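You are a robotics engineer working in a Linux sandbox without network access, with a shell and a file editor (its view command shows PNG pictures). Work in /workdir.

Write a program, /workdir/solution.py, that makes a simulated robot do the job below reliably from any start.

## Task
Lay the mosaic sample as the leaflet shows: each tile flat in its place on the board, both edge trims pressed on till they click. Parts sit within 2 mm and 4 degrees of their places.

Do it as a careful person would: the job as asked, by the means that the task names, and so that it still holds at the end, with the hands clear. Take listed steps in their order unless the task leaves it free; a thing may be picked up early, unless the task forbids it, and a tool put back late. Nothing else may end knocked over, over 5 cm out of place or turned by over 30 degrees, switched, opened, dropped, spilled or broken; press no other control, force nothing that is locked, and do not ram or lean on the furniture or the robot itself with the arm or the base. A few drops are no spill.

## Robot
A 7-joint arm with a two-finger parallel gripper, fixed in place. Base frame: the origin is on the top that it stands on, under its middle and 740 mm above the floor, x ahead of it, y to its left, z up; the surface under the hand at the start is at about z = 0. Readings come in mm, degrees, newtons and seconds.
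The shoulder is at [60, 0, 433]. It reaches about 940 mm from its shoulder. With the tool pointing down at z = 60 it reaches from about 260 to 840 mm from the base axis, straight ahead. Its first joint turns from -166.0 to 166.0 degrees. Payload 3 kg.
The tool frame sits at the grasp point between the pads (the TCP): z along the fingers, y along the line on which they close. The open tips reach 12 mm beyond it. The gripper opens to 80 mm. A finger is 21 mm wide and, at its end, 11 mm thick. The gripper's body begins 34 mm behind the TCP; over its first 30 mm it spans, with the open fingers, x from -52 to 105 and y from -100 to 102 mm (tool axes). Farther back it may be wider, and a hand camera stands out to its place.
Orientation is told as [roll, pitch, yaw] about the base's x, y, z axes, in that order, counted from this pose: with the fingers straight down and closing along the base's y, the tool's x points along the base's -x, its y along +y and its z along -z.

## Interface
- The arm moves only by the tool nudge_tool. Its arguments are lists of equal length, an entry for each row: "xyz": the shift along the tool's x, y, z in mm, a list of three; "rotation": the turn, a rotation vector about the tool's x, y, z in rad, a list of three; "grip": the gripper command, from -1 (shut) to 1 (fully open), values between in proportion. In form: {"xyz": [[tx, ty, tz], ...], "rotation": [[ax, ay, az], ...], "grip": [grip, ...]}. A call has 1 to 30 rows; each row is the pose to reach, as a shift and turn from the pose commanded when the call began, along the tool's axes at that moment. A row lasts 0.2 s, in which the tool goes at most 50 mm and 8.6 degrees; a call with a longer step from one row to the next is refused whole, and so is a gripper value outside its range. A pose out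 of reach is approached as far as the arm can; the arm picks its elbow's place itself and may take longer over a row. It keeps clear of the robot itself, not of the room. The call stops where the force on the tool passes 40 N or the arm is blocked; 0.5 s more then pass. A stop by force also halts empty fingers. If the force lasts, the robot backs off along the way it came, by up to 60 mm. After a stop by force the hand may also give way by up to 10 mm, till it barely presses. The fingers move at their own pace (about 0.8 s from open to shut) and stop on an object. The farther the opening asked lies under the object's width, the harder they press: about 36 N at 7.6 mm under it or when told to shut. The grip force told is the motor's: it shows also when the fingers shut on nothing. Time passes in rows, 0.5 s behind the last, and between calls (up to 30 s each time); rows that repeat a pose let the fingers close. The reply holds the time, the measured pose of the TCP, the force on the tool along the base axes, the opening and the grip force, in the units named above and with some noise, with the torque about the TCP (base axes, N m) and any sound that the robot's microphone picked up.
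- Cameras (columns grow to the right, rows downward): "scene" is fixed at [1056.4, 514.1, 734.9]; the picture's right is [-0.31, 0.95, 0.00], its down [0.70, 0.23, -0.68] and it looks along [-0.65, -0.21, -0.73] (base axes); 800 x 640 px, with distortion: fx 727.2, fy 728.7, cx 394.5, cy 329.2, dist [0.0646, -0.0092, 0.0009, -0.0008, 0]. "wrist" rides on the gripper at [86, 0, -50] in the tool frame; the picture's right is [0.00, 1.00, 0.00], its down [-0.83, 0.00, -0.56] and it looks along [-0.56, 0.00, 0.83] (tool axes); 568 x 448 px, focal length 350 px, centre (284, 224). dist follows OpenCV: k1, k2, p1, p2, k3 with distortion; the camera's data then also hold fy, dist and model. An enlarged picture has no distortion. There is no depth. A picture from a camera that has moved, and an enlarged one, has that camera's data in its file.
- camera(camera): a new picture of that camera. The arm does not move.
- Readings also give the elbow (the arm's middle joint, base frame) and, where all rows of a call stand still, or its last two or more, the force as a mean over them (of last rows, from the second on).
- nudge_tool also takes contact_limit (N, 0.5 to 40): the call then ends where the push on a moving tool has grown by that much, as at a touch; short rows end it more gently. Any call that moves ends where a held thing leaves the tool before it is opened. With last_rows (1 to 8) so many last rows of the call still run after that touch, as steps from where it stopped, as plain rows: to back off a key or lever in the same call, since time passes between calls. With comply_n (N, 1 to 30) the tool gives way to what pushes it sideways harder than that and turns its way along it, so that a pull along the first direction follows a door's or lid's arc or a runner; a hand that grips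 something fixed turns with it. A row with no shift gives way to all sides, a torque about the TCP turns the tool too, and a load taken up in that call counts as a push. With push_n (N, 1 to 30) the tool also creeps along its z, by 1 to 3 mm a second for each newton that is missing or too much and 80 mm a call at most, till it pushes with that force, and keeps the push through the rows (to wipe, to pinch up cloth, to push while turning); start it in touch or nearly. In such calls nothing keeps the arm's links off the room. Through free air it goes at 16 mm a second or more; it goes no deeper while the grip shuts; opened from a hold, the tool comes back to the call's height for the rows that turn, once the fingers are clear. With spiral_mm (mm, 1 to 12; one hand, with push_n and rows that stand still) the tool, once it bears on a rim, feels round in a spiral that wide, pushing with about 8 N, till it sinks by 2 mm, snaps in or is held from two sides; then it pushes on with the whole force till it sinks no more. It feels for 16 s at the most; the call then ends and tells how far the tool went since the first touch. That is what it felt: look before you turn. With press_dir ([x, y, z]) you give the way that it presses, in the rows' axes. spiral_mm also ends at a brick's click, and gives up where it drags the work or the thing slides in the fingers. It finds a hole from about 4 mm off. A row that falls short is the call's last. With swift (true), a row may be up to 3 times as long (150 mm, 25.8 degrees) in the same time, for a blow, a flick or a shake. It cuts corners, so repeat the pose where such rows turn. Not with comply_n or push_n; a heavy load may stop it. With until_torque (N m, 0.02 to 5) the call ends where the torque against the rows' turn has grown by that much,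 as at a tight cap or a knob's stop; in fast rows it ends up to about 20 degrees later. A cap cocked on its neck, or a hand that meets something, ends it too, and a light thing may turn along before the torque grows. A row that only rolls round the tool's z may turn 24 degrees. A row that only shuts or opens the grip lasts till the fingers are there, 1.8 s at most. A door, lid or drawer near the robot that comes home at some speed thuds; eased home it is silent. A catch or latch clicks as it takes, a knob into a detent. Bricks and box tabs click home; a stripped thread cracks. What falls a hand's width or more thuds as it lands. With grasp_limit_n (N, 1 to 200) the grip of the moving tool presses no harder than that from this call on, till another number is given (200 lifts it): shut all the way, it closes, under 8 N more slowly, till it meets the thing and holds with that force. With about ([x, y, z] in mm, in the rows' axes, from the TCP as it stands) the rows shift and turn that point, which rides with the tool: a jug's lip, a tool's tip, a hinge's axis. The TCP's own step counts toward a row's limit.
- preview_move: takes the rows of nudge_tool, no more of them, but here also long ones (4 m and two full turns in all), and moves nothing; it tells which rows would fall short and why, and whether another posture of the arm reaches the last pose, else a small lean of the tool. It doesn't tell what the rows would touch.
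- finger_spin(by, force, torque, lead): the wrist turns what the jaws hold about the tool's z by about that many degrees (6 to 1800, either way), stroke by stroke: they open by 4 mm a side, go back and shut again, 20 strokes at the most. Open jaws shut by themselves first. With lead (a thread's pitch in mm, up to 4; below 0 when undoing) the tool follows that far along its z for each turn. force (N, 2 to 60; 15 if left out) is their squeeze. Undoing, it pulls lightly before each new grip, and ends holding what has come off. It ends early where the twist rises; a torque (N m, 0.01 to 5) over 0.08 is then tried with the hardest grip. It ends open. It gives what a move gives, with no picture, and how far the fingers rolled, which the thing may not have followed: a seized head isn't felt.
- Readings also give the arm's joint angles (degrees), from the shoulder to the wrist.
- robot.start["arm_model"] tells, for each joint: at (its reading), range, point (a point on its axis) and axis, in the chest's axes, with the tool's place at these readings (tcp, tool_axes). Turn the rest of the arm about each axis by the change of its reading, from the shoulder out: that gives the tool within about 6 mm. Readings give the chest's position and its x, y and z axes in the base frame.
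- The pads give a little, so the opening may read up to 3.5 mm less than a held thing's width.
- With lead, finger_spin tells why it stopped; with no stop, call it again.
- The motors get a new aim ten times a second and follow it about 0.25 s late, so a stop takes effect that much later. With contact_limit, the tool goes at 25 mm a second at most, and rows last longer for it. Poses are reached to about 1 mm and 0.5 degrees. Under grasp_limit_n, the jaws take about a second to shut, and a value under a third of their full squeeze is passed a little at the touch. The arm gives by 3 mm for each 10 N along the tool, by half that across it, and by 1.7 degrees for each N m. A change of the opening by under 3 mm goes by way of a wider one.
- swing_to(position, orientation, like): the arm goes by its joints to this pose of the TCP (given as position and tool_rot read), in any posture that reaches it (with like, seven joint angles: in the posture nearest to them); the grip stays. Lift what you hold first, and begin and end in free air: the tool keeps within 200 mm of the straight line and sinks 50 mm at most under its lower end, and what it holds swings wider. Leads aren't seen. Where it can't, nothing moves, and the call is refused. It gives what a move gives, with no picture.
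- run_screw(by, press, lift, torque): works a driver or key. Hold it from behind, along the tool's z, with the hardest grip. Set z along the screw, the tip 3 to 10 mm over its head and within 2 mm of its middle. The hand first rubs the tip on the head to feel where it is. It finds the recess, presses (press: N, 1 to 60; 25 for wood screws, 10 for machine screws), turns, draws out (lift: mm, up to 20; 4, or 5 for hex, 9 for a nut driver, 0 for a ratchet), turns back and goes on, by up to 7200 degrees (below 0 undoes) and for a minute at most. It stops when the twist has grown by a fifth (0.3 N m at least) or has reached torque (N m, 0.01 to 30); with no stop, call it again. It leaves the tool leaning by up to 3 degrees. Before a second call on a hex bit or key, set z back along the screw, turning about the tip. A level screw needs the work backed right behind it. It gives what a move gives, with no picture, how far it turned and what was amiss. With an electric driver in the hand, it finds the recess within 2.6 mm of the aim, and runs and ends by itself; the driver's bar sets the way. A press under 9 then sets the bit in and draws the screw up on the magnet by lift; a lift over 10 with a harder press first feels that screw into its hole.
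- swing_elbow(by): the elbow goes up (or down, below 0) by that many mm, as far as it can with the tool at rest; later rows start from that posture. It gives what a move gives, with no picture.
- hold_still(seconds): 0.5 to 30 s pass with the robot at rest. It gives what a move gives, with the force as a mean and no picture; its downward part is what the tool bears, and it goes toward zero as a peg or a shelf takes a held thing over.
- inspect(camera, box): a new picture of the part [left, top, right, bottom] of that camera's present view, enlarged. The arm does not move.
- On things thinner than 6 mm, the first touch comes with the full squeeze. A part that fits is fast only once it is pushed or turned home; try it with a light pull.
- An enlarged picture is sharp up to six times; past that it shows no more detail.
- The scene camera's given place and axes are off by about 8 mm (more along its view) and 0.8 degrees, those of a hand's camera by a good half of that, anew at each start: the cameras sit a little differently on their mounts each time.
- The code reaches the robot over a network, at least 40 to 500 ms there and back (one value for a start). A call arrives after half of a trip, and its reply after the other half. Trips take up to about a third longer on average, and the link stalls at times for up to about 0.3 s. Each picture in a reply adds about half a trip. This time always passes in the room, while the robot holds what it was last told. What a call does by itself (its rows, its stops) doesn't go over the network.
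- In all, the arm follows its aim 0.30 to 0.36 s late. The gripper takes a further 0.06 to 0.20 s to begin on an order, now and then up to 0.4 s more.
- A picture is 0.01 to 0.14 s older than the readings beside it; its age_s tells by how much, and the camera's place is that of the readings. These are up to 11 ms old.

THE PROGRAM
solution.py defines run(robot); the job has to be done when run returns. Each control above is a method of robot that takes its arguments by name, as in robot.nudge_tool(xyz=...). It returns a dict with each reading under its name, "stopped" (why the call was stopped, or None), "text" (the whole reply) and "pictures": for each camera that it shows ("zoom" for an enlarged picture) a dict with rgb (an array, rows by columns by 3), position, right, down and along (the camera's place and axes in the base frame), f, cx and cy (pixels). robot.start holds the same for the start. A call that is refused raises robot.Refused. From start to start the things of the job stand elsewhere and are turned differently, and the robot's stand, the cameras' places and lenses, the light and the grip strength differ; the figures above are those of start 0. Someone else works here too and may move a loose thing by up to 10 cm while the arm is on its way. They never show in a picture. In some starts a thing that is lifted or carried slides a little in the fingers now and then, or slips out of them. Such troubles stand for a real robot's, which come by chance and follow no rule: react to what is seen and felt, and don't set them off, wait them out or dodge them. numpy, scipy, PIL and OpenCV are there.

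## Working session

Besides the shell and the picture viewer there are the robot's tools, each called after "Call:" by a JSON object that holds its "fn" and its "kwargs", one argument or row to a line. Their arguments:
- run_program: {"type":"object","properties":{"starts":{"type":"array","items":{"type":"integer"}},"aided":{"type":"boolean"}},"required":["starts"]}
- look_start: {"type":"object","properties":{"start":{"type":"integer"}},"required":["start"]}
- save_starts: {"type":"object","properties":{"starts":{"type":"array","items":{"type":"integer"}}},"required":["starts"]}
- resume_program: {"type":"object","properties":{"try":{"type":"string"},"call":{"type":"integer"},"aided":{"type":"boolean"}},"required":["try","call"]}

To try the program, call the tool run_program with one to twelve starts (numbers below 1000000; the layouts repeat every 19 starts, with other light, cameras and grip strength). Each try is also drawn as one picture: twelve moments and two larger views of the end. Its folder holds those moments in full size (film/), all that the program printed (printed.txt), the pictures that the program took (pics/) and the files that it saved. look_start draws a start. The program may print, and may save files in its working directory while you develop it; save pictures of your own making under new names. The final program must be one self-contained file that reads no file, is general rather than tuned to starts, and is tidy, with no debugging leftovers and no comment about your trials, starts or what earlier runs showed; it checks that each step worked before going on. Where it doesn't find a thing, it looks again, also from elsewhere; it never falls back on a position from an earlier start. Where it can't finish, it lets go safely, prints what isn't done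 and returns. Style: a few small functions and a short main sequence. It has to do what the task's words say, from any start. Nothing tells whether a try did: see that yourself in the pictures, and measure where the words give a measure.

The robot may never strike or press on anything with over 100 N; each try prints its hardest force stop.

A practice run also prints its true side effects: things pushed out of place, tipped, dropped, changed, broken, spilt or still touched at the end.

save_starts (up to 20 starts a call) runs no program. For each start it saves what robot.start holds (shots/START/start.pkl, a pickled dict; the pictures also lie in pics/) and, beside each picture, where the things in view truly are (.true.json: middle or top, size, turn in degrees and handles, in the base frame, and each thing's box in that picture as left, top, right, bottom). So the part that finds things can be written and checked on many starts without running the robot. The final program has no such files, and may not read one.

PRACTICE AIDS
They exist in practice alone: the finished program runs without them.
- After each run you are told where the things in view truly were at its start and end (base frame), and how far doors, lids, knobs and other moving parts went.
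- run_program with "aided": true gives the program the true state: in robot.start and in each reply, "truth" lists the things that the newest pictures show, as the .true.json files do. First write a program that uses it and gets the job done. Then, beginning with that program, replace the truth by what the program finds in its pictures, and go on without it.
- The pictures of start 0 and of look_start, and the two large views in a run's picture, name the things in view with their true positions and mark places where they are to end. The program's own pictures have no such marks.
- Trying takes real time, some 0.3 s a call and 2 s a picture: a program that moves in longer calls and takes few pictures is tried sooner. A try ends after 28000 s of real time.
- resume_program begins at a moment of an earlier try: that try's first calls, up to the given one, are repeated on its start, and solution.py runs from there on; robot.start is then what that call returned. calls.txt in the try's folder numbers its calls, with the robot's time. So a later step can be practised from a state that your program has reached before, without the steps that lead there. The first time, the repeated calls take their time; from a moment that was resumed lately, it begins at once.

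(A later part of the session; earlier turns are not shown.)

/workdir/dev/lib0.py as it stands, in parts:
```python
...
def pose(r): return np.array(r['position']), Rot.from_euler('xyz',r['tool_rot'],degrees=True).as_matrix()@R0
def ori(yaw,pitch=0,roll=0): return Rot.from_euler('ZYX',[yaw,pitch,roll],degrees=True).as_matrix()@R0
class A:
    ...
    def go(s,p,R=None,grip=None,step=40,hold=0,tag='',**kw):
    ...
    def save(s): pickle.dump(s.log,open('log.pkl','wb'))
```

```bash
cd /workdir; cat dev/lib0.py > solution.py; cat >> solution.py <<'EOF'
def run(robot):
    a=A(robot)
    def show(tag=''):
        m,Rm=pose(a.r)
        print('%-8s'%tag,'cmd',' '.join('%6.2f'%v for v in a.p-base),'| meas',' '.join('%5.1f'%v for v in m-base),'| err',' '.join('%5.1f'%v for v in m-a.p),'|',a.r['tool_rot'])
    a.show=show
    base=np.array([476,285,80.])
    a.go([470,200,280],ori(20)); a.go(base,hold=2)
    for i in range(14): a.go(a.p+[0,0,.01*(-1)**i],tag='tiny')
    for d in (2.3,2.3,-2.3,-2.3,1.5,1.5,-1.5,-1.5,4.4,-4.4): a.go(a.p+[d,0,0],tag='x')
    for d in (2.3,2.3,-2.3,-2.3,1.5,1.5,-1.5,-1.5): a.go(a.p+[d,d,d],tag='xyz')
    for d in (2.3,2.3,-2.3,-2.3): a.go(a.p+[d,0,0],contact_limit=5,tag='x lim')
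    for d in (2.3,2.3,-2.3,-2.3): a.go(a.p+[d,0,0],comply_n=20,tag='x comply')
    for i in range(8): a.go(a.p,ori(20+.15*(i+1)),tag='yaw')
    for i in range(3): a.go(a.p+[0,0,.3],step=.011,tag='long')
EOF
```

```text
(no output)
```

Call:
{"fn": "run_program", "kwargs": {
  "starts": [3]
}}

```text
start 3: the program ran to its end; ended at 69 s after 53 calls; force stops 0; side effects: none; picture: runs/006_start3/film.png
truly, at the start (base frame, mm): sample board middle [476.0, 285.0, 11.0], turned 45.0 degrees; large mosaic tile middle [474.0, 528.0, 5.0], turned -2.0 degrees; long mosaic tile middle [389.0, 102.0, 5.0], turned -72.0 degrees; small mosaic tile middle [691.0, 468.0, 5.0], turned 25.0 degrees; long mosaic tile middle [246.0, 86.0, 5.0], turned -175.0 degrees; long mosaic tile middle [555.0, 463.0, 5.0], turned 109.0 degrees; large mosaic tile middle [331.0, 184.0, 5.0], turned 45.0 degrees; long mosaic tile middle [305.0, 14.0, 5.0], turned -172.0 degrees; small mosaic tile middle [196.0, 336.0, 5.0], turned 58.0 degrees; small mosaic tile middle [675.0, 519.0, 5.0], turned 108.0 degrees; long mosaic tile middle [596.0, 246.0, 5.0], turned 180.0 degrees; edge trim middle [381.0, 345.0, 6.0], turned 31.0 degrees; edge trim middle [346.0, 447.0, 6.0], turned 41.0 degrees
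truly, at the end (base frame, mm): sample board middle [476.0, 285.0, 11.0], turned 45.0 degrees; large mosaic tile middle [474.0, 528.0, 5.0], turned -2.0 degrees; long mosaic tile middle [389.0, 102.0, 5.0], turned -72.0 degrees; small mosaic tile middle [691.0, 468.0, 5.0], turned 25.0 degrees; long mosaic tile middle [246.0, 86.0, 5.0], turned -175.0 degrees; long mosaic tile middle [555.0, 463.0, 5.0], turned 109.0 degrees; long mosaic tile middle [305.0, 14.0, 5.0], turned -172.0 degrees; small mosaic tile middle [196.0, 336.0, 5.0], turned 58.0 degrees; small mosaic tile middle [675.0, 519.0, 5.0], turned 108.0 degrees; long mosaic tile middle [596.0, 246.0, 5.0], turned 180.0 degrees; edge trim middle [381.0, 345.0, 6.0], turned 31.0 degrees; edge trim middle [346.0, 447.0, 6.0], turned 41.0 degrees; leaflet middle [231.0, 581.0, 133.0], turned 47.0 degrees
.1]
xyz      cmd   0.00   0.00   0.00 | meas   0.7   0.0   0.7 | err   0.7   0.0   0.7 | [-0.2, -0.1, 20.1]
xyz      cmd   1.50   1.50   1.50 | meas   1.5   1.0   2.4 | err   0.0  -0.5   0.9 | [-0.2, -0.1, 20.1]
xyz      cmd   3.00   3.00   3.00 | meas   3.3   3.2   4.0 | err   0.3   0.2   1.0 | [-0.2, -0.1, 20.1]
xyz      cmd   1.50   1.50   1.50 | meas   1.1   2.2   2.0 | err  -0.4   0.7   0.5 | [-0.2, -0.1, 20.1]
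xyz      cmd   0.00   0.00   0.00 | meas  -0.1  -0.9   0.5 | err  -0.1  -0.9   0.5 | [-0.2, -0.1, 20.1]
x lim    cmd   2.30   0.00   0.00 | meas   3.0  -0.8   0.3 | err   0.7  -0.8   0.3 | [-0.2, -0.1, 20.1]
x lim    cmd   4.60   0.00   0.00 | meas   4.0  -1.7   0.2 | err  -0.6  -1.7   0.2 | [-0.2, -0.1, 20.1]
x lim    cmd   2.30   0.00   0.00 | meas   2.1  -1.8   0.2 | err  -0.2  -1.8   0.2 | [-0.2, -0.2, 20.1]
x lim    cmd   0.00   0.00   0.00 | meas  -0.1  -0.7   0.0 | err  -0.1  -0.7   0.0 | [-0.2, -0.1, 20.1]
x comply cmd   2.30   0.00   0.00 | meas   2.0  -1.1   0.1 | err  -0.3  -1.1   0.1 | [-0.2, -0.1, 20.1]
x comply cmd   4.60   0.00   0.00 | meas   4.0  -1.7   0.1 | err  -0.6  -1.7   0.1 | [-0.2, -0.1, 20.1]
x comply cmd   2.30   0.00   0.00 | meas   1.9  -0.9   0.1 | err  -0.4  -0.9   0.1 | [-0.2, -0.1, 20.1]
x comply cmd   0.00   0.00   0.00 | meas  -0.2  -1.0   0.2 | err  -0.2  -1.0   0.2 | [-0.2, -0.1, 20.1]
yaw      cmd   0.00   0.00   0.00 | meas  -0.7  -1.1   0.2 | err  -0.7  -1.1   0.2 | [-0.2, -0.1, 20.1]
yaw      cmd   0.00   0.00   0.00 | meas  -0.6  -1.2   0.0 | err  -0.6  -1.2   0.0 | [-0.2, -0.1, 20.1]
yaw      cmd   0.00   0.00   0.00 | meas  -0.6  -1.2   0.0 | err  -0.6  -1.2   0.0 | [-0.2, -0.1, 20.1]
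yaw      cmd   0.00   0.00   0.00 | meas  -0.6  -1.2   0.0 | err  -0.6  -1.2   0.0 | [-0.2, -0.1, 20.6]
yaw      cmd   0.00   0.00   0.00 | meas  -0.6  -1.2   0.0 | err  -0.6  -1.2   0.0 | [-0.2, -0.1, 20.6]
yaw      cmd   0.00   0.00   0.00 | meas  -0.6  -1.2   0.0 | err  -0.6  -1.2   0.0 | [-0.2, -0.1, 20.6]
yaw      cmd   0.00   0.00   0.00 | meas  -0.6  -1.2  -0.1 | err  -0.6  -1.2  -0.1 | [-0.2, -0.1, 21.1]
yaw      cmd   0.00   0.00   0.00 | meas  -0.6  -1.2  -0.1 | err  -0.6  -1.2  -0.1 | [-0.2, -0.1, 21.1]
long     cmd   0.00   0.00   0.30 | meas  -0.6  -1.2  -0.1 | err  -0.6  -1.2  -0.4 | [-0.2, -0.1, 21.1]
long     cmd   0.00   0.00   0.60 | meas   0.3  -2.0  -0.1 | err   0.3  -2.0  -0.7 | [-0.2, -0.1, 21.1]
long     cmd   0.00   0.00   0.90 | meas   0.1  -1.1   0.8 | err   0.1  -1.1  -0.1 | [-0.2, -0.1, 21.1]
```

```bash
cd /workdir; cat runs/006_start3/printed.txt | cut -c1-110
```

```text
         cmd  -6.00 -85.00 200.00 | meas  -8.5 -84.5 201.6 | err  -2.5   0.5   1.6 | [-0.3, -0.1, 20.1]
         cmd   0.00   0.00   0.00 | meas  -1.2  -1.4   1.7 | err  -1.2  -1.4   1.7 | [-0.2, -0.1, 20.1]
tiny     cmd   0.00   0.00   0.01 | meas  -1.2  -1.4   1.8 | err  -1.2  -1.4   1.8 | [-0.2, -0.1, 20.1]
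tiny     cmd   0.00   0.00   0.00 | meas  -1.2  -1.4   1.7 | err  -1.2  -1.4   1.7 | [-0.2, -0.1, 20.1]
tiny     cmd   0.00   0.00   0.01 | meas  -1.2  -1.4   1.7 | err  -1.2  -1.4   1.7 | [-0.2, -0.1, 20.1]
tiny     cmd   0.00   0.00   0.00 | meas  -1.2  -1.4   1.7 | err  -1.2  -1.4   1.7 | [-0.2, -0.1, 20.1]
tiny     cmd   0.00   0.00   0.01 | meas  -1.1  -1.4   1.8 | err  -1.1  -1.4   1.8 | [-0.2, -0.1, 20.1]
tiny     cmd   0.00   0.00   0.00 | meas  -1.2  -1.4   1.7 | err  -1.2  -1.4   1.7 | [-0.2, -0.1, 20.1]
tiny     cmd   0.00   0.00   0.01 | meas  -1.2  -1.4   1.7 | err  -1.2  -1.4   1.7 | [-0.2, -0.1, 20.1]
tiny     cmd   0.00   0.00   0.00 | meas  -1.2  -1.4   1.8 | err  -1.2  -1.4   1.8 | [-0.2, -0.1, 20.1]
tiny     cmd   0.00   0.00   0.01 | meas  -1.2  -1.4   1.7 | err  -1.2  -1.4   1.7 | [-0.2, -0.1, 20.1]
tiny     cmd   0.00   0.00   0.00 | meas  -1.1  -1.4   1.8 | err  -1.1  -1.4   1.8 | [-0.2, -0.1, 20.1]
tiny     cmd   0.00   0.00   0.01 | meas  -1.2  -1.4   1.7 | err  -1.2  -1.4   1.7 | [-0.2, -0.1, 20.1]
tiny     cmd   0.00   0.00   0.00 | meas  -1.2  -1.4   1.8 | err  -1.2  -1.4   1.8 | [-0.2, -0.1, 20.1]
tiny     cmd   0.00   0.00   0.01 | meas  -1.2  -1.4   1.7 | err  -1.2  -1.4   1.7 | [-0.2, -0.1, 20.1]
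tiny     cmd   0.00   0.00   0.00 | meas  -1.2  -1.4   1.7 | err  -1.2  -1.4   1.7 | [-0.2, -0.1, 20.1]
x        cmd   2.30   0.00   0.00 | meas   2.1  -1.9   0.5 | err  -0.2  -1.9   0.5 | [-0.2, -0.1, 20.1]
x        cmd   4.60   0.00   0.00 | meas   3.6  -0.7   0.3 | err  -1.0  -0.7   0.3 | [-0.2, -0.1, 20.1]
x        cmd   2.30   0.00   0.00 | meas   2.2  -0.9   0.1 | err  -0.1  -0.9   0.1 | [-0.2, -0.1, 20.1]
x        cmd   0.00   0.00   0.00 | meas  -0.5  -1.3   0.3 | err  -0.5  -1.3   0.3 | [-0.2, -0.1, 20.1]
x        cmd   1.50   0.00   0.00 | meas   1.3   0.1   0.4 | err  -0.2   0.1   0.4 | [-0.2, -0.1, 20.1]
x        cmd   3.00   0.00   0.00 | meas   3.3   0.2  -0.9 | err   0.3   0.2  -0.9 | [-0.2, -0.1, 20.1]
x        cmd   1.50   0.00   0.00 | meas   1.7   1.1   0.2 | err   0.2   1.1   0.2 | [-0.2, -0.2, 20.1]
x        cmd   0.00   0.00   0.00 | meas   0.4   0.9   0.1 | err   0.4   0.9   0.1 | [-0.2, -0.1, 20.1]
x        cmd   4.40   0.00   0.00 | meas   3.9   0.3   0.8 | err  -0.5   0.3   0.8 | [-0.2, -0.1, 20.1]
x        cmd   0.00   0.00   0.00 | meas   0.2  -0.2   0.6 | err   0.2  -0.2   0.6 | [-0.2, -0.2, 20.1]
xyz      cmd   2.30   2.30   2.30 | meas   2.0   2.0   2.5 | err  -0.3  -0.3   0.2 | [-0.2, -0.1, 20.1]
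xyz      cmd   4.60   4.60   4.60 | meas   4.0   4.2   5.3 | err  -0.6  -0.4   0.7 | [-0.2, -0.1, 20.1]
xyz      cmd   2.30   2.30   2.30 | meas   2.6   2.0   3.4 | err   0.3  -0.3   1.1 | [-0.2, -0.1, 20.1]
xyz      cmd   0.00   0.00   0.00 | meas   0.7   0.0   0.7 | err   0.7   0.0   0.7 | [-0.2, -0.1, 20.1]
xyz      cmd   1.50   1.50   1.50 | meas   1.5   1.0   2.4 | err   0.0  -0.5   0.9 | [-0.2, -0.1, 20.1]
xyz      cmd   3.00   3.00   3.00 | meas   3.3   3.2   4.0 | err   0.3   0.2   1.0 | [-0.2, -0.1, 20.1]
xyz      cmd   1.50   1.50   1.50 | meas   1.1   2.2   2.0 | err  -0.4   0.7   0.5 | [-0.2, -0.1, 20.1]
xyz      cmd   0.00   0.00   0.00 | meas  -0.1  -0.9   0.5 | err  -0.1  -0.9   0.5 | [-0.2, -0.1, 20.1]
x lim    cmd   2.30   0.00   0.00 | meas   3.0  -0.8   0.3 | err   0.7  -0.8   0.3 | [-0.2, -0.1, 20.1]
x lim    cmd   4.60   0.00   0.00 | meas   4.0  -1.7   0.2 | err  -0.6  -1.7   0.2 | [-0.2, -0.1, 20.1]
x lim    cmd   2.30   0.00   0.00 | meas   2.1  -1.8   0.2 | err  -0.2  -1.8   0.2 | [-0.2, -0.2, 20.1]
x lim    cmd   0.00   0.00   0.00 | meas  -0.1  -0.7   0.0 | err  -0.1  -0.7   0.0 | [-0.2, -0.1, 20.1]
x comply cmd   2.30   0.00   0.00 | meas   2.0  -1.1   0.1 | err  -0.3  -1.1   0.1 | [-0.2, -0.1, 20.1]
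x comply cmd   4.60   0.00   0.00 | meas   4.0  -1.7   0.1 | err  -0.6  -1.7   0.1 | [-0.2, -0.1, 20.1]
x comply cmd   2.30   0.00   0.00 | meas   1.9  -0.9   0.1 | err  -0.4  -0.9   0.1 | [-0.2, -0.1, 20.1]
x comply cmd   0.00   0.00   0.00 | meas  -0.2  -1.0   0.2 | err  -0.2  -1.0   0.2 | [-0.2, -0.1, 20.1]
yaw      cmd   0.00   0.00   0.00 | meas  -0.7  -1.1   0.2 | err  -0.7  -1.1   0.2 | [-0.2, -0.1, 20.1]
yaw      cmd   0.00   0.00   0.00 | meas  -0.6  -1.2   0.0 | err  -0.6  -1.2   0.0 | [-0.2, -0.1, 20.1]
yaw      cmd   0.00   0.00   0.00 | meas  -0.6  -1.2   0.0 | err  -0.6  -1.2   0.0 | [-0.2, -0.1, 20.1]
yaw      cmd   0.00   0.00   0.00 | meas  -0.6  -1.2   0.0 | err  -0.6  -1.2   0.0 | [-0.2, -0.1, 20.6]
yaw      cmd   0.00   0.00   0.00 | meas  -0.6  -1.2   0.0 | err  -0.6  -1.2   0.0 | [-0.2, -0.1, 20.6]
yaw      cmd   0.00   0.00   0.00 | meas  -0.6  -1.2   0.0 | err  -0.6  -1.2   0.0 | [-0.2, -0.1, 20.6]
yaw      cmd   0.00   0.00   0.00 | meas  -0.6  -1.2  -0.1 | err  -0.6  -1.2  -0.1 | [-0.2, -0.1, 21.1]
yaw      cmd   0.00   0.00   0.00 | meas  -0.6  -1.2  -0.1 | err  -0.6  -1.2  -0.1 | [-0.2, -0.1, 21.1]
long     cmd   0.00   0.00   0.30 | meas  -0.6  -1.2  -0.1 | err  -0.6  -1.2  -0.4 | [-0.2, -0.1, 21.1]
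long     cmd   0.00   0.00   0.60 | meas   0.3  -2.0  -0.1 | err   0.3  -2.0  -0.7 | [-0.2, -0.1, 21.1]
long     cmd   0.00   0.00   0.90 | meas   0.1  -1.1   0.8 | err   0.1  -1.1  -0.1 | [-0.2, -0.1, 21.1]
```

```bash
cd /workdir; cat > dev/geo.py <<'EOF'
import pickle,cv2,numpy as np
from scipy.spatial.transform import Rotation as Rot
from scipy.optimize import least_squares
from scipy.ndimage import map_coordinates,gaussian_filter1d
np.set_printoptions(precision=3,suppress=True,linewidth=150)
L=[l for l in pickle.load(open('runs/004_start3/log.pkl','rb')) if l[0]=='cal']
def cam(p,d):
    R=np.array([p['right'],p['down'],p['along']]); U,_,V=np.linalg.svd(R); R=U@V
    return p['position']+R.T@d[:3], Rot.from_rotvec(np.radians(d[3:6])).as_matrix()@R
def proj(p,d,P):
    C,R=cam(p,d); q=(P-C)@R.T
    return q[:,:2]/q[:,2:]*p['f']*(1+d[6]/100)+[p['cx']-.5+d[7],p['cy']-.5+d[8]]
def world(b,P): return Rot.from_euler('z',b[2],degrees=True).apply(P)+[b[0],b[1],0]
def rect(p,d,b,z,s=4):
    X,Y=np.meshgrid(np.arange(-125,125,1/s),np.arange(70,-70,-1/s))
    uv=proj(p,d,world(b,np.c_[X.ravel(),Y.ravel(),np.full(X.size,z)])).reshape(*X.shape,2).astype('f4')
    return cv2.remap(p['rgb'][:,:,::-1].copy(),uv[...,0],uv[...,1],cv2.INTER_CUBIC)
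if __name__=='__main__':
    d=np.zeros(9); b=[476,285,45]
    I=[rect(L[i][2],d,b,16,3) for i in (0,3,6,8)]
    cv2.imwrite('v/a.png',np.vstack([np.hstack(I[:2]),np.hstack(I[2:])]))
EOF
python3 dev/geo.py
```

```text
(no output)
```

View /workdir/v/a.png

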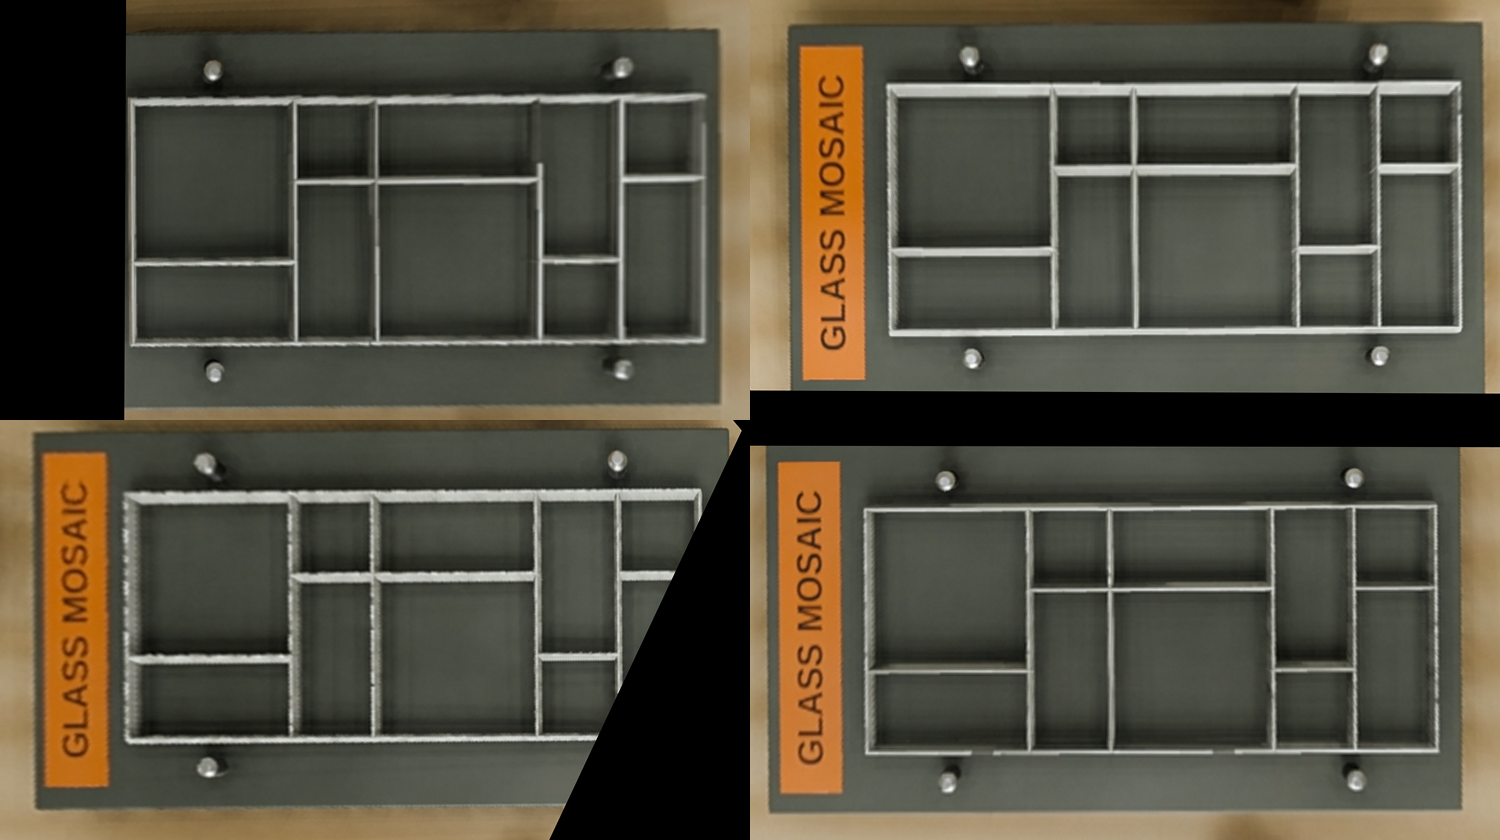

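```bash
cd /workdir; cat > dev/geo2.py <<'EOF'
from geo import *
names='bx by yaw dx dy dz rx ry rz df dcx dcy pitch gx w h lx0 lx1 ly lz'.split()
x0=np.array([476,285,45,0,0,0,0,0,0,0,0,0,26,14,1.2,3.5,-111,-90,55,16.])
RIB=[((0,0),(7,0)),((0,3),(7,3)),((0,1),(2,1)),((2,2),(5,2)),((5,1),(6,1)),((6,2),(7,2))]+[((c,0),(c,3)) for c in (0,2,3,5,6,7)]
S=[]
for a,b in RIB:
    a,b=np.array(a,float),np.array(b,float); n=int(np.abs(b-a).sum()); t=(b-a)/n
    for k in range(n):
        for f in (.25,.42,.58,.75):
            for s in (-1,1): S.append([*(a+t*(k+f)),*t,s])
S=np.array(S)
def model(x,p):
    d=x[3:12]; b=x[:3]; pitch,gx,w,h,lx0,lx1,ly,lz=x[12:]
    C,_=cam(p,d); Cb=Rot.from_euler('z',-b[2],degrees=True).apply(C-[b[0],b[1],0])
    P=np.c_[(S[:,0]-3.5)*pitch+gx,(S[:,1]-1.5)*pitch,np.full(len(S),16.)]
    T=np.c_[S[:,2:4],0*S[:,0]]; N=np.c_[-S[:,3],S[:,2],0*S[:,0]]*S[:,4:]
    slope=((P-Cb)*N).sum(1)/(Cb[2]-16)
    ridge=slope*h>w
    P=P+np.where(ridge[:,None],[0,0,h],N*w)
    ok=np.abs(slope)*h>w*1.1
    k=np.linspace(.1,.9,12)[:,None]
    co=np.array([[lx0,-ly,lz],[lx1,-ly,lz],[lx1,ly,lz],[lx0,ly,lz]])
    for i in range(4):
        e=co[(i+1)%4]-co[i]; t=e/np.linalg.norm(e)
        P=np.r_[P,co[i]+k*e]; T=np.r_[T,[t]*12]; N=np.r_[N,[[t[1],-t[0],0]]*12]
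    ok=np.r_[ok,[True]*48]
    uv=proj(p,d,world(b,P)); t=proj(p,d,world(b,P+T))-uv; n=np.c_[-t[:,1],t[:,0]]; n/=np.linalg.norm(n,axis=1)[:,None]
    n*=np.sign(((proj(p,d,world(b,P+N))-uv)*n).sum(1))[:,None]
    return uv,n,ok,np.r_[ridge,[2]*48]
def measure(x,p,R):
    uv,n,ok,kind=model(x,p); im=p['rgb'].astype('f4'); lum=im.mean(2); org=im[...,0]-im[...,2]*.5
    s=np.arange(-R-2,R+2.01,.25); q=uv[:,None]+s[:,None]*n[:,None]; t=np.c_[n[:,1],-n[:,0]]
    pr=0
    for k in (-1.5,-.5,.5,1.5):
        qq=q+k*t[:,None]
        pr=pr+np.where((kind==2)[:,None],map_coordinates(org,qq[...,::-1].transpose(2,0,1),order=1),map_coordinates(lum,qq[...,::-1].transpose(2,0,1),order=1))/4
    g=-gaussian_filter1d(pr,2.5,order=1)*4; g[:,:8]=0; g[:,-8:]=0
    i=g.argmax(1).clip(1,len(s)-2); a=np.arange(len(i)); o=(g[a,i-1]-g[a,i+1])/(2*(g[a,i-1]-2*g[a,i]+g[a,i+1])-1e-9)
    m=uv+n*(s[i]+.25*o.clip(-1,1))[:,None]
    good=(g[a,i]>15)&(uv[:,0]>R+5)&(uv[:,0]<563-R)&(uv[:,1]>R+5)&(uv[:,1]<325)
    return m,good&(ok|(R>3)),kind
def fit(x,free,R,views):
    M=[measure(x,L[i][2],R) for i in views]; idx=[names.index(f) for f in free]
    def res(v,each=False):
        y=x.copy(); y[idx]=v; out=[]
        for i,(m,g,_) in zip(views,M):
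            uv,n,_,_=model(y,L[i][2]); out.append(((m-uv)*n).sum(1)[g])
        return out if each else np.concatenate(out)
    r=least_squares(res,x[idx],loss='cauchy',f_scale=max(R/6,.4),max_nfev=15); y=x.copy(); y[idx]=r.x
    return y,res(r.x,True)
x=x0.copy(); V=list(range(15))
for R in (16,12,8,5,4): x,r=fit(x,names[:9]+['gx','lx0','lx1','ly'],R,V)
for R in (4,3,2,2): x,r=fit(x,names[:9]+names[12:19],R,V)
print(dict(zip(names,x.round(2).tolist()))); print([(len(a),round(np.median(abs(a)),2)) for a in r])
for i in V:
    y,r=fit(x,names[:3],2,[i]); print(i,(y-x)[:3],round(np.median(abs(r[0])),2))
y=x
for R in (2,2): y,r=fit(y,names,R,V)
print(dict(zip(names,y.round(2).tolist()))); print([(len(a),round(np.median(abs(a)),2)) for a in r])
np.save('dev/x3.npy',x)
EOF
cd dev; time PYTHONPATH=. sh -c 'cd ..; PYTHONPATH=dev python3 dev/geo2.py'
```

```text
Traceback (most recent call last):
  File "/workdir/dev/geo2.py", line 1, in <module>
    from geo import *
  File "/workdir/dev/geo.py", line 1, in <module>
    import pickle,cv2,numpy as np
ModuleNotFoundError: No module named 'cv2'

real	0m0.073s
user	0m0.061s
sys	0m0.006s
```

```bash
cd /workdir; echo $PYTHONPATH; time python3 dev/geo2.py
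```

```text
{'bx': 151.77, 'by': -38.64, 'yaw': 45.01, 'dx': 4.95, 'dy': -0.49, 'dz': 4.67, 'rx': -0.0, 'ry': 0.37, 'rz': -0.17, 'df': 0.0, 'dcx': 0.0, 'dcy': 0.0, 'pitch': 26.1, 'gx': 470.39, 'w': -0.31, 'h': 4.33, 'lx0': 349.0, 'lx1': 369.17, 'ly': 54.31, 'lz': 16.0}
[(166, np.float64(0.4)), (151, np.float64(0.33)), (78, np.float64(0.69)), (256, np.float64(0.39)), (165, np.float64(0.76)), (190, np.float64(0.75)), (191, np.float64(0.59)), (256, np.float64(0.61)), (254, np.float64(0.42)), (160, np.float64(0.29)), (151, np.float64(0.36)), (200, np.float64(0.2)), (105, np.float64(0.52)), (158, np.float64(0.48)), (161, np.float64(0.85))]
0 [ 0.834 -0.671  0.15 ] 0.63
1 [-0.529  0.586 -0.103] 0.57
2 [-0.471  0.126 -0.051] 0.64
3 [ 0.304 -0.379  0.081] 0.52
4 [ 0.404 -0.336  0.043] 0.37
5 [ 0.277 -0.389  0.054] 0.59
6 [0.113 0.043 0.035] 0.87
7 [ 0.635 -0.487  0.13 ] 0.55
8 [-0.63   0.44  -0.111] 0.5
9 [ 0.019 -0.051 -0.001] 0.31
10 [ 0.226 -0.303  0.043] 0.65
11 [-0.156  0.2   -0.006] 0.5
12 [-0.256 -0.191  0.048] 0.63
13 [-0.169 -0.039 -0.024] 0.93
14 [ 0.341 -0.04   0.082] 0.51
{'bx': 572.63, 'by': 381.88, 'yaw': 44.83, 'dx': 5.3, 'dy': -2.29, 'dz': 7.08, 'rx': -0.02, 'ry': 0.56, 'rz': -0.31, 'df': 0.21, 'dcx': -0.47, 'dcy': -0.22, 'pitch': 26.01, 'gx': -124.63, 'w': 0.41, 'h': 1.27, 'lx0': -245.97, 'lx1': -225.77, 'ly': 54.24, 'lz': 12.66}
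[(86, np.float64(0.19)), (95, np.float64(0.16)), (54, np.float64(0.2)), (124, np.float64(0.18)), (84, np.float64(0.27)), (71, np.float64(0.33)), (129, np.float64(0.22)), (146, np.float64(0.2)), (126, np.float64(0.18)), (92, np.float64(0.31)), (95, np.float64(0.6)), (72, np.float64(0.3)), (48, np.float64(1.37)), (92, np.float64(1.41)), (80, np.float64(0.07))]
real	1m7.002s
user	1m19.005s
sys	0m0.844s
```

```bash
cd /workdir; python3 - <<'EOF'
s=open('dev/geo2.py').read()
s=s[:s.index('x=x0.copy()')]
open('dev/geo2.py','w').write(s)
EOF
cat > dev/geo3.py <<'EOF'
from geo2 import *
x=x0.copy(); V=list(range(15))
x[3:9]=[4.95,-.49,4.67,0,.37,-.17]; x[16:19]=[-107.4,-87.2,54.3]
for R in (10,6,4): x,r=fit(x,names[:9]+['lx0','lx1','ly'],R,V)
print(dict(zip(names,x.round(2).tolist())))
I=[]
for i in (1,4,2,10):
    p=L[i][2]; im=cv2.resize(p['rgb'][:,:,::-1],None,fx=3,fy=3,interpolation=cv2.INTER_CUBIC)
    uv,n,ok,kind=model(x,p)
    for (u,v),k in zip(uv*3+1,kind): cv2.circle(im,(int(u),int(v)),2,[(0,0,255),(0,255,0),(255,0,0)][k],-1)
    I.append(im[250:850,450:1250])
cv2.imwrite('v/a.png',np.vstack([np.hstack(I[:2]),np.hstack(I[2:])]))
np.save('dev/x3.npy',x)
EOF
time python3 dev/geo3.py
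```

```text
{'bx': 474.46, 'by': 284.01, 'yaw': 44.91, 'dx': 5.09, 'dy': -0.47, 'dz': 5.89, 'rx': -0.16, 'ry': 0.44, 'rz': -0.24, 'df': 0.0, 'dcx': 0.0, 'dcy': 0.0, 'pitch': 26.0, 'gx': 14.0, 'w': 1.2, 'h': 3.5, 'lx0': -106.77, 'lx1': -86.74, 'ly': 54.02, 'lz': 16.0}
real	0m8.584s
user	0m10.585s
sys	0m0.264s
```

View /workdir/v/a.png

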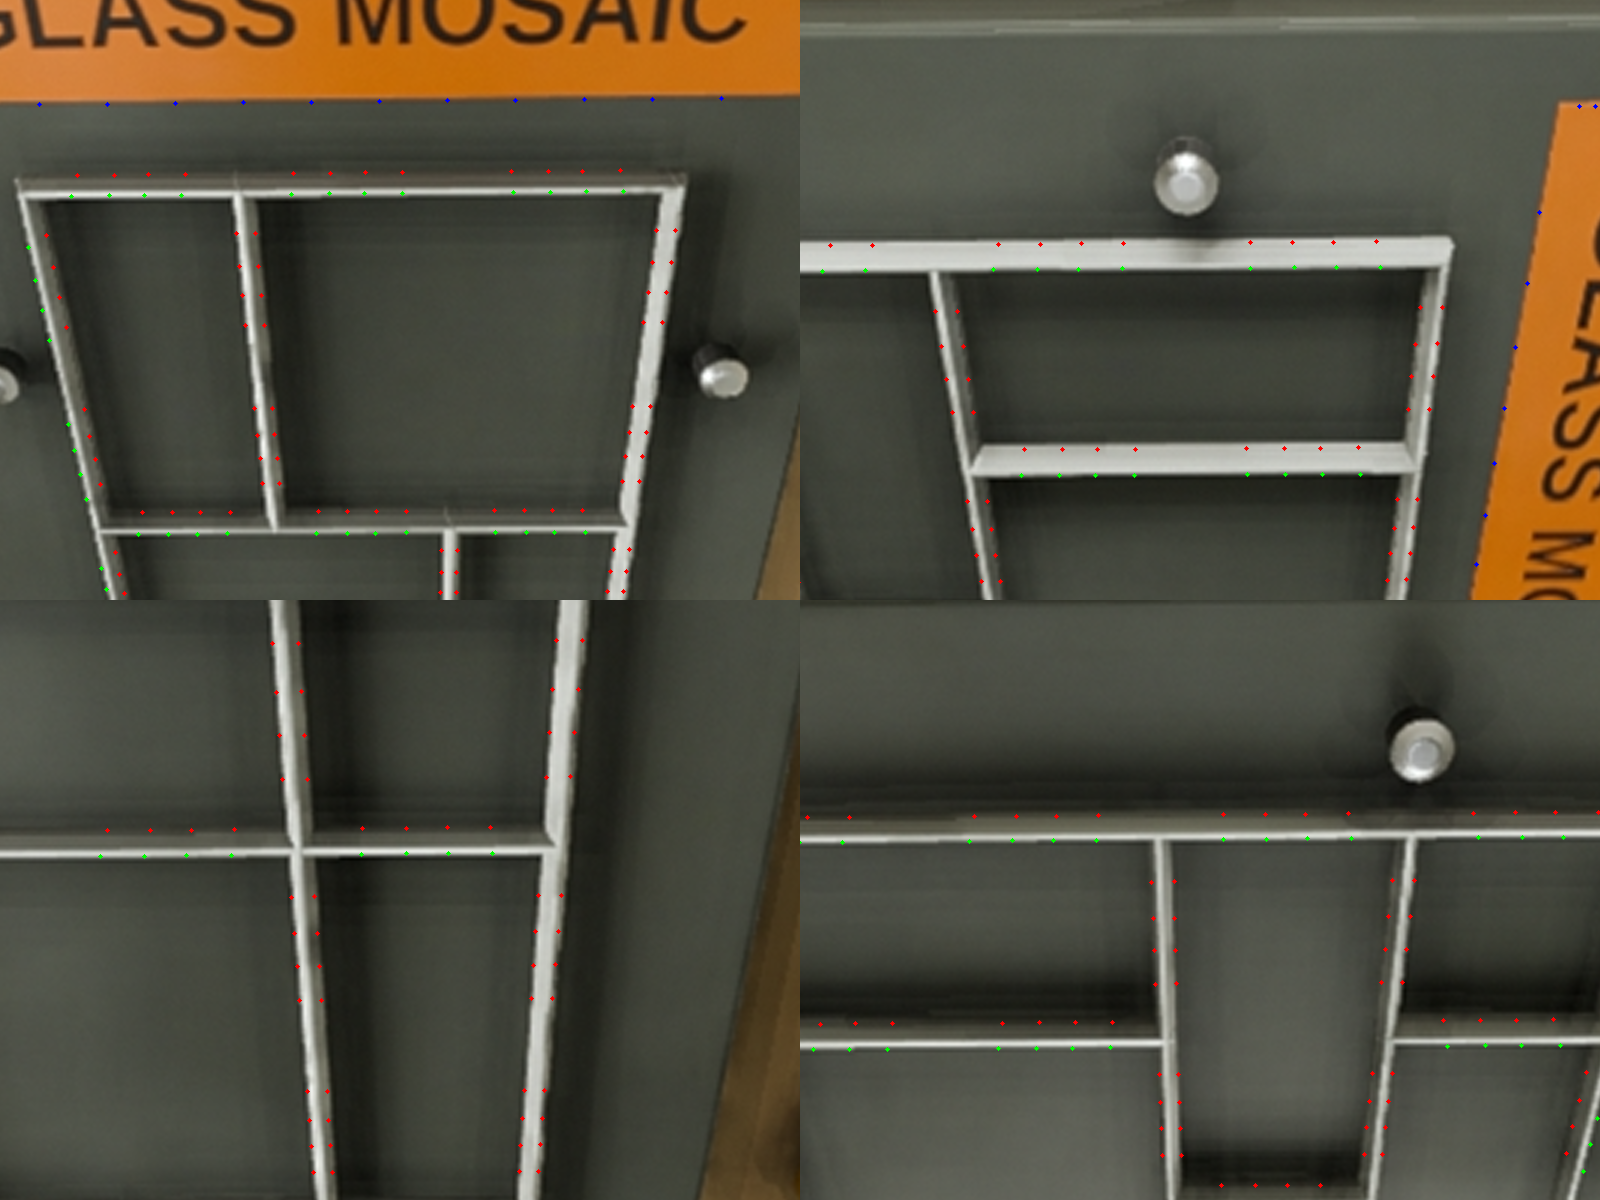

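```bash
cd /workdir; python3 - <<'EOF'
s=open('dev/geo2.py').read()
s=s.replace("ridge=slope*h>w\n","ridge=slope>0\n").replace("np.where(ridge[:,None],[0,0,h],N*w)","[0,0,h]+N*w").replace("ok=np.abs(slope)*h>w*1.1","ok=slope>SL").replace("good&(ok|(R>3))","good&ok").replace("RIB=","SL=.35\nRIB=")
open('dev/geo2.py','w').write(s)
EOF
cat > dev/geo3.py <<'EOF'
from geo2 import *
import geo2
x=np.load('dev/x3.npy'); V=list(range(15)); x[14]=.3; x[15]=3
for R in (4,3,2): x,r=fit(x,names[:9]+['w','h','lx0','lx1','ly'],R,V)
print(dict(zip(names,x.round(2).tolist()))); print([(len(a),float(round(np.median(abs(a)),2))) for a in r])
for i in V:
    y,r=fit(x,names[:3],2,[i]); print(i,(y-x)[:3],round(np.median(abs(r[0])),2))
y=x
for R in (2,2): y,r=fit(y,[n for n in names if n!='gx'],R,V)
print(dict(zip(names,y.round(2).tolist()))); print([(len(a),float(round(np.median(abs(a)),2))) for a in r])
np.save('dev/x3b.npy',x)
# silhouette offset against slope
geo2.SL=-2
out=[]
for i in V:
    p=L[i][2]; m,g,k=measure(x,p,5); uv,n,_,_=model(x,p); y=x.copy(); y[14]+=1; uv2=model(y,p)[0]; sc=((uv2-uv)*n).sum(1)
    y=x.copy(); y[15]+=1; sl=((model(y,p)[0]-uv)*n).sum(1)/(sc+1e-9)
    e=((m-uv)*n).sum(1)/(sc+1e-9); g&=k<2
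    out.append(np.c_[sl,e+x[14]+sl*x[15]][g])
o=np.concatenate(out)
for a in np.arange(-1,1.3,.1):
    s=(o[:,0]>a)&(o[:,0]<a+.1)
    if s.sum()>5: print(round(o[s,0].mean(),2),s.sum(),np.percentile(o[s,1],[10,30,50,70,90]).round(2))
I=[rect(L[i][2],x[3:12],x[:3],z,6) for i,z in ((3,16),(3,22))]
for im in I:
    for v in range(-120,121,10): cv2.line(im,((v+125)*6,0),((v+125)*6,12),(0,0,255),1)
cv2.imwrite('v/a.png',np.vstack([i[:420] for i in I]))
EOF
time python3 dev/geo3.py
```

```text
{'bx': 474.25, 'by': 284.06, 'yaw': 44.95, 'dx': 5.11, 'dy': 0.08, 'dz': 4.69, 'rx': -0.13, 'ry': 0.43, 'rz': -0.22, 'df': 0.0, 'dcx': 0.0, 'dcy': 0.0, 'pitch': 26.0, 'gx': 14.0, 'w': 0.38, 'h': 4.17, 'lx0': -107.28, 'lx1': -87.06, 'ly': 54.23, 'lz': 16.0}
[(43, 0.1), (99, 0.3), (48, 0.13), (128, 0.13), (84, 0.25), (82, 0.13), (99, 0.14), (118, 0.33), (122, 0.14), (93, 0.3), (79, 0.21), (89, 0.09), (48, 0.37), (53, 0.19), (52, 0.18)]
0 [ 12.991 -13.053  -0.03 ] 0.1
1 [ 0.141  0.16  -0.07 ] 0.13
2 [ 0.025 -0.055 -0.019] 0.05
3 [-0.02  -0.042  0.012] 0.12
4 [ 0.196 -0.198 -0.037] 0.15
5 [ 0.03  -0.043  0.031] 0.12
6 [-0.036  0.076  0.03 ] 0.12
7 [ 0.04   0.21  -0.001] 0.17
8 [-0.093 -0.08   0.014] 0.07
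9 [ 0.084 -0.106  0.124] 0.22
10 [-0.008  0.042  0.043] 0.14
11 [-0.118  0.14  -0.068] 0.07
12 [-0.314  0.056  0.038] 0.08
13 [ 1.393 -1.557 -0.151] 0.09
14 [-56.153  56.448  -0.023] 0.06
{'bx': 474.24, 'by': 284.04, 'yaw': 44.96, 'dx': 5.14, 'dy': 0.21, 'dz': 4.18, 'rx': 0.06, 'ry': 0.4, 'rz': -0.21, 'df': 0.28, 'dcx': 0.34, 'dcy': 1.25, 'pitch': 25.99, 'gx': 14.0, 'w': 0.38, 'h': 4.35, 'lx0': -107.01, 'lx1': -86.86, 'ly': 54.01, 'lz': 16.5}
[(43, 0.11), (99, 0.21), (48, 0.15), (128, 0.1), (85, 0.31), (82, 0.08), (99, 0.15), (118, 0.27), (122, 0.13), (93, 0.24), (80, 0.21), (89, 0.11), (48, 0.31), (53, 0.17), (52, 0.18)]
-0.96 49 [-3.31 -3.13 -3.   -2.33 -0.02]
-0.86 46 [-2.86 -2.79 -2.74 -2.54 -2.49]
-0.73 71 [-2.46 -2.29 -2.25 -2.19 -1.99]
-0.63 93 [-2.33 -1.93 -1.28  0.47  1.11]
-0.55 153 [-1.67 -1.45 -1.27  0.83  1.23]
-0.45 242 [-1.43 -1.2  -0.87  0.14  1.14]
-0.35 181 [-1.06 -0.92 -0.64  0.08  1.03]
-0.26 220 [-0.6  -0.36 -0.21  0.89  1.18]
-0.15 366 [-0.29 -0.    0.85  1.08  1.26]
-0.04 158 [0.19 0.75 1.01 1.12 1.22]
0.04 147 [0.49 0.67 0.84 1.1  1.24]
0.15 365 [0.93 1.17 1.29 1.41 1.49]
0.26 232 [1.44 1.56 1.64 1.75 1.83]
0.35 157 [1.79 1.86 1.91 1.99 2.05]
0.45 303 [2.09 2.16 2.24 2.34 2.43]
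0.56 153 [2.54 2.63 2.72 2.78 2.89]
0.64 93 [2.94 3.01 3.09 3.2  3.27]
0.74 88 [3.23 3.37 3.42 3.5  3.75]
0.86 36 [3.75 3.82 4.06 4.12 4.2 ]
0.96 60 [4.15 4.26 4.38 4.46 4.54]
1.05 87 [4.55 4.64 4.82 4.95 5.22]
1.16 13 [4.97 5.01 5.17 5.23 5.35]
real	0m22.737s
user	0m27.442s
sys	0m0.316s
```

View /workdir/v/a.png

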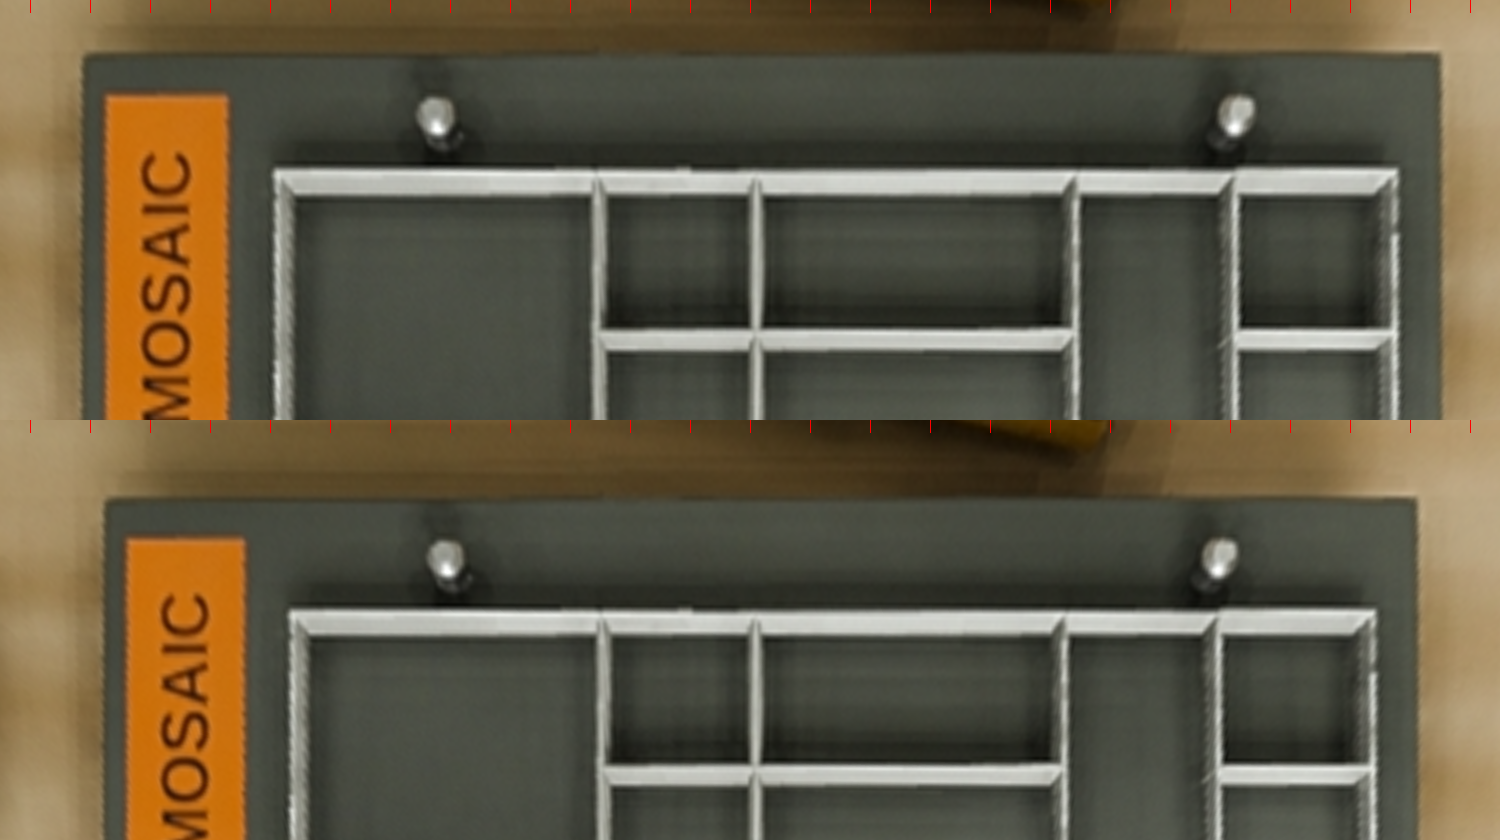

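```bash
cd /workdir; cat dev/lib0.py > solution.py; cat >> solution.py <<'EOF'
def run(robot):
    a=A(robot); a.show=lambda tag='':None
    base=np.array([476,285,80.])
    a.go([470,200,280],ori(20)); a.go(base,hold=2)
    def rows(ds,**kw):
        a.r=robot.nudge_tool(xyz=[(a.R.T@np.array(d,float)).tolist() for d in ds],rotation=[[0,0,0]]*len(ds),grip=[1]*len(ds),**kw); a.p=a.p+ds[-1]
        return pose(a.r)[0]-a.p
    V={'ob1.3':[[1.3,0,0],[0,0,0]],'ob2':[[2,0,0],[0,0,0]],'ob2slow':[[1,0,0],[2,0,0],[1.5,0,0],[1,0,0],[.5,0,0],[0,0,0]],'ob.1':[[.1,0,0],[0,0,0]],'ob.03':[[.03,0,0],[0,0,0]],'ob.4':[[.4,0,0],[0,0,0]],'z5':[[0,0,5],[0,0,0]]}
    for k,v in V.items():
        E=np.array([rows(v) for i in range(24)])
        print(k,'mean',E.mean(0),'sd',E.std(0),'dsd',np.diff(E,axis=0).std(0))
        for j in range(3): print('   ',' '.join('%4.1f'%e for e in E[:,j]))
EOF
```

```text
(no output)
```

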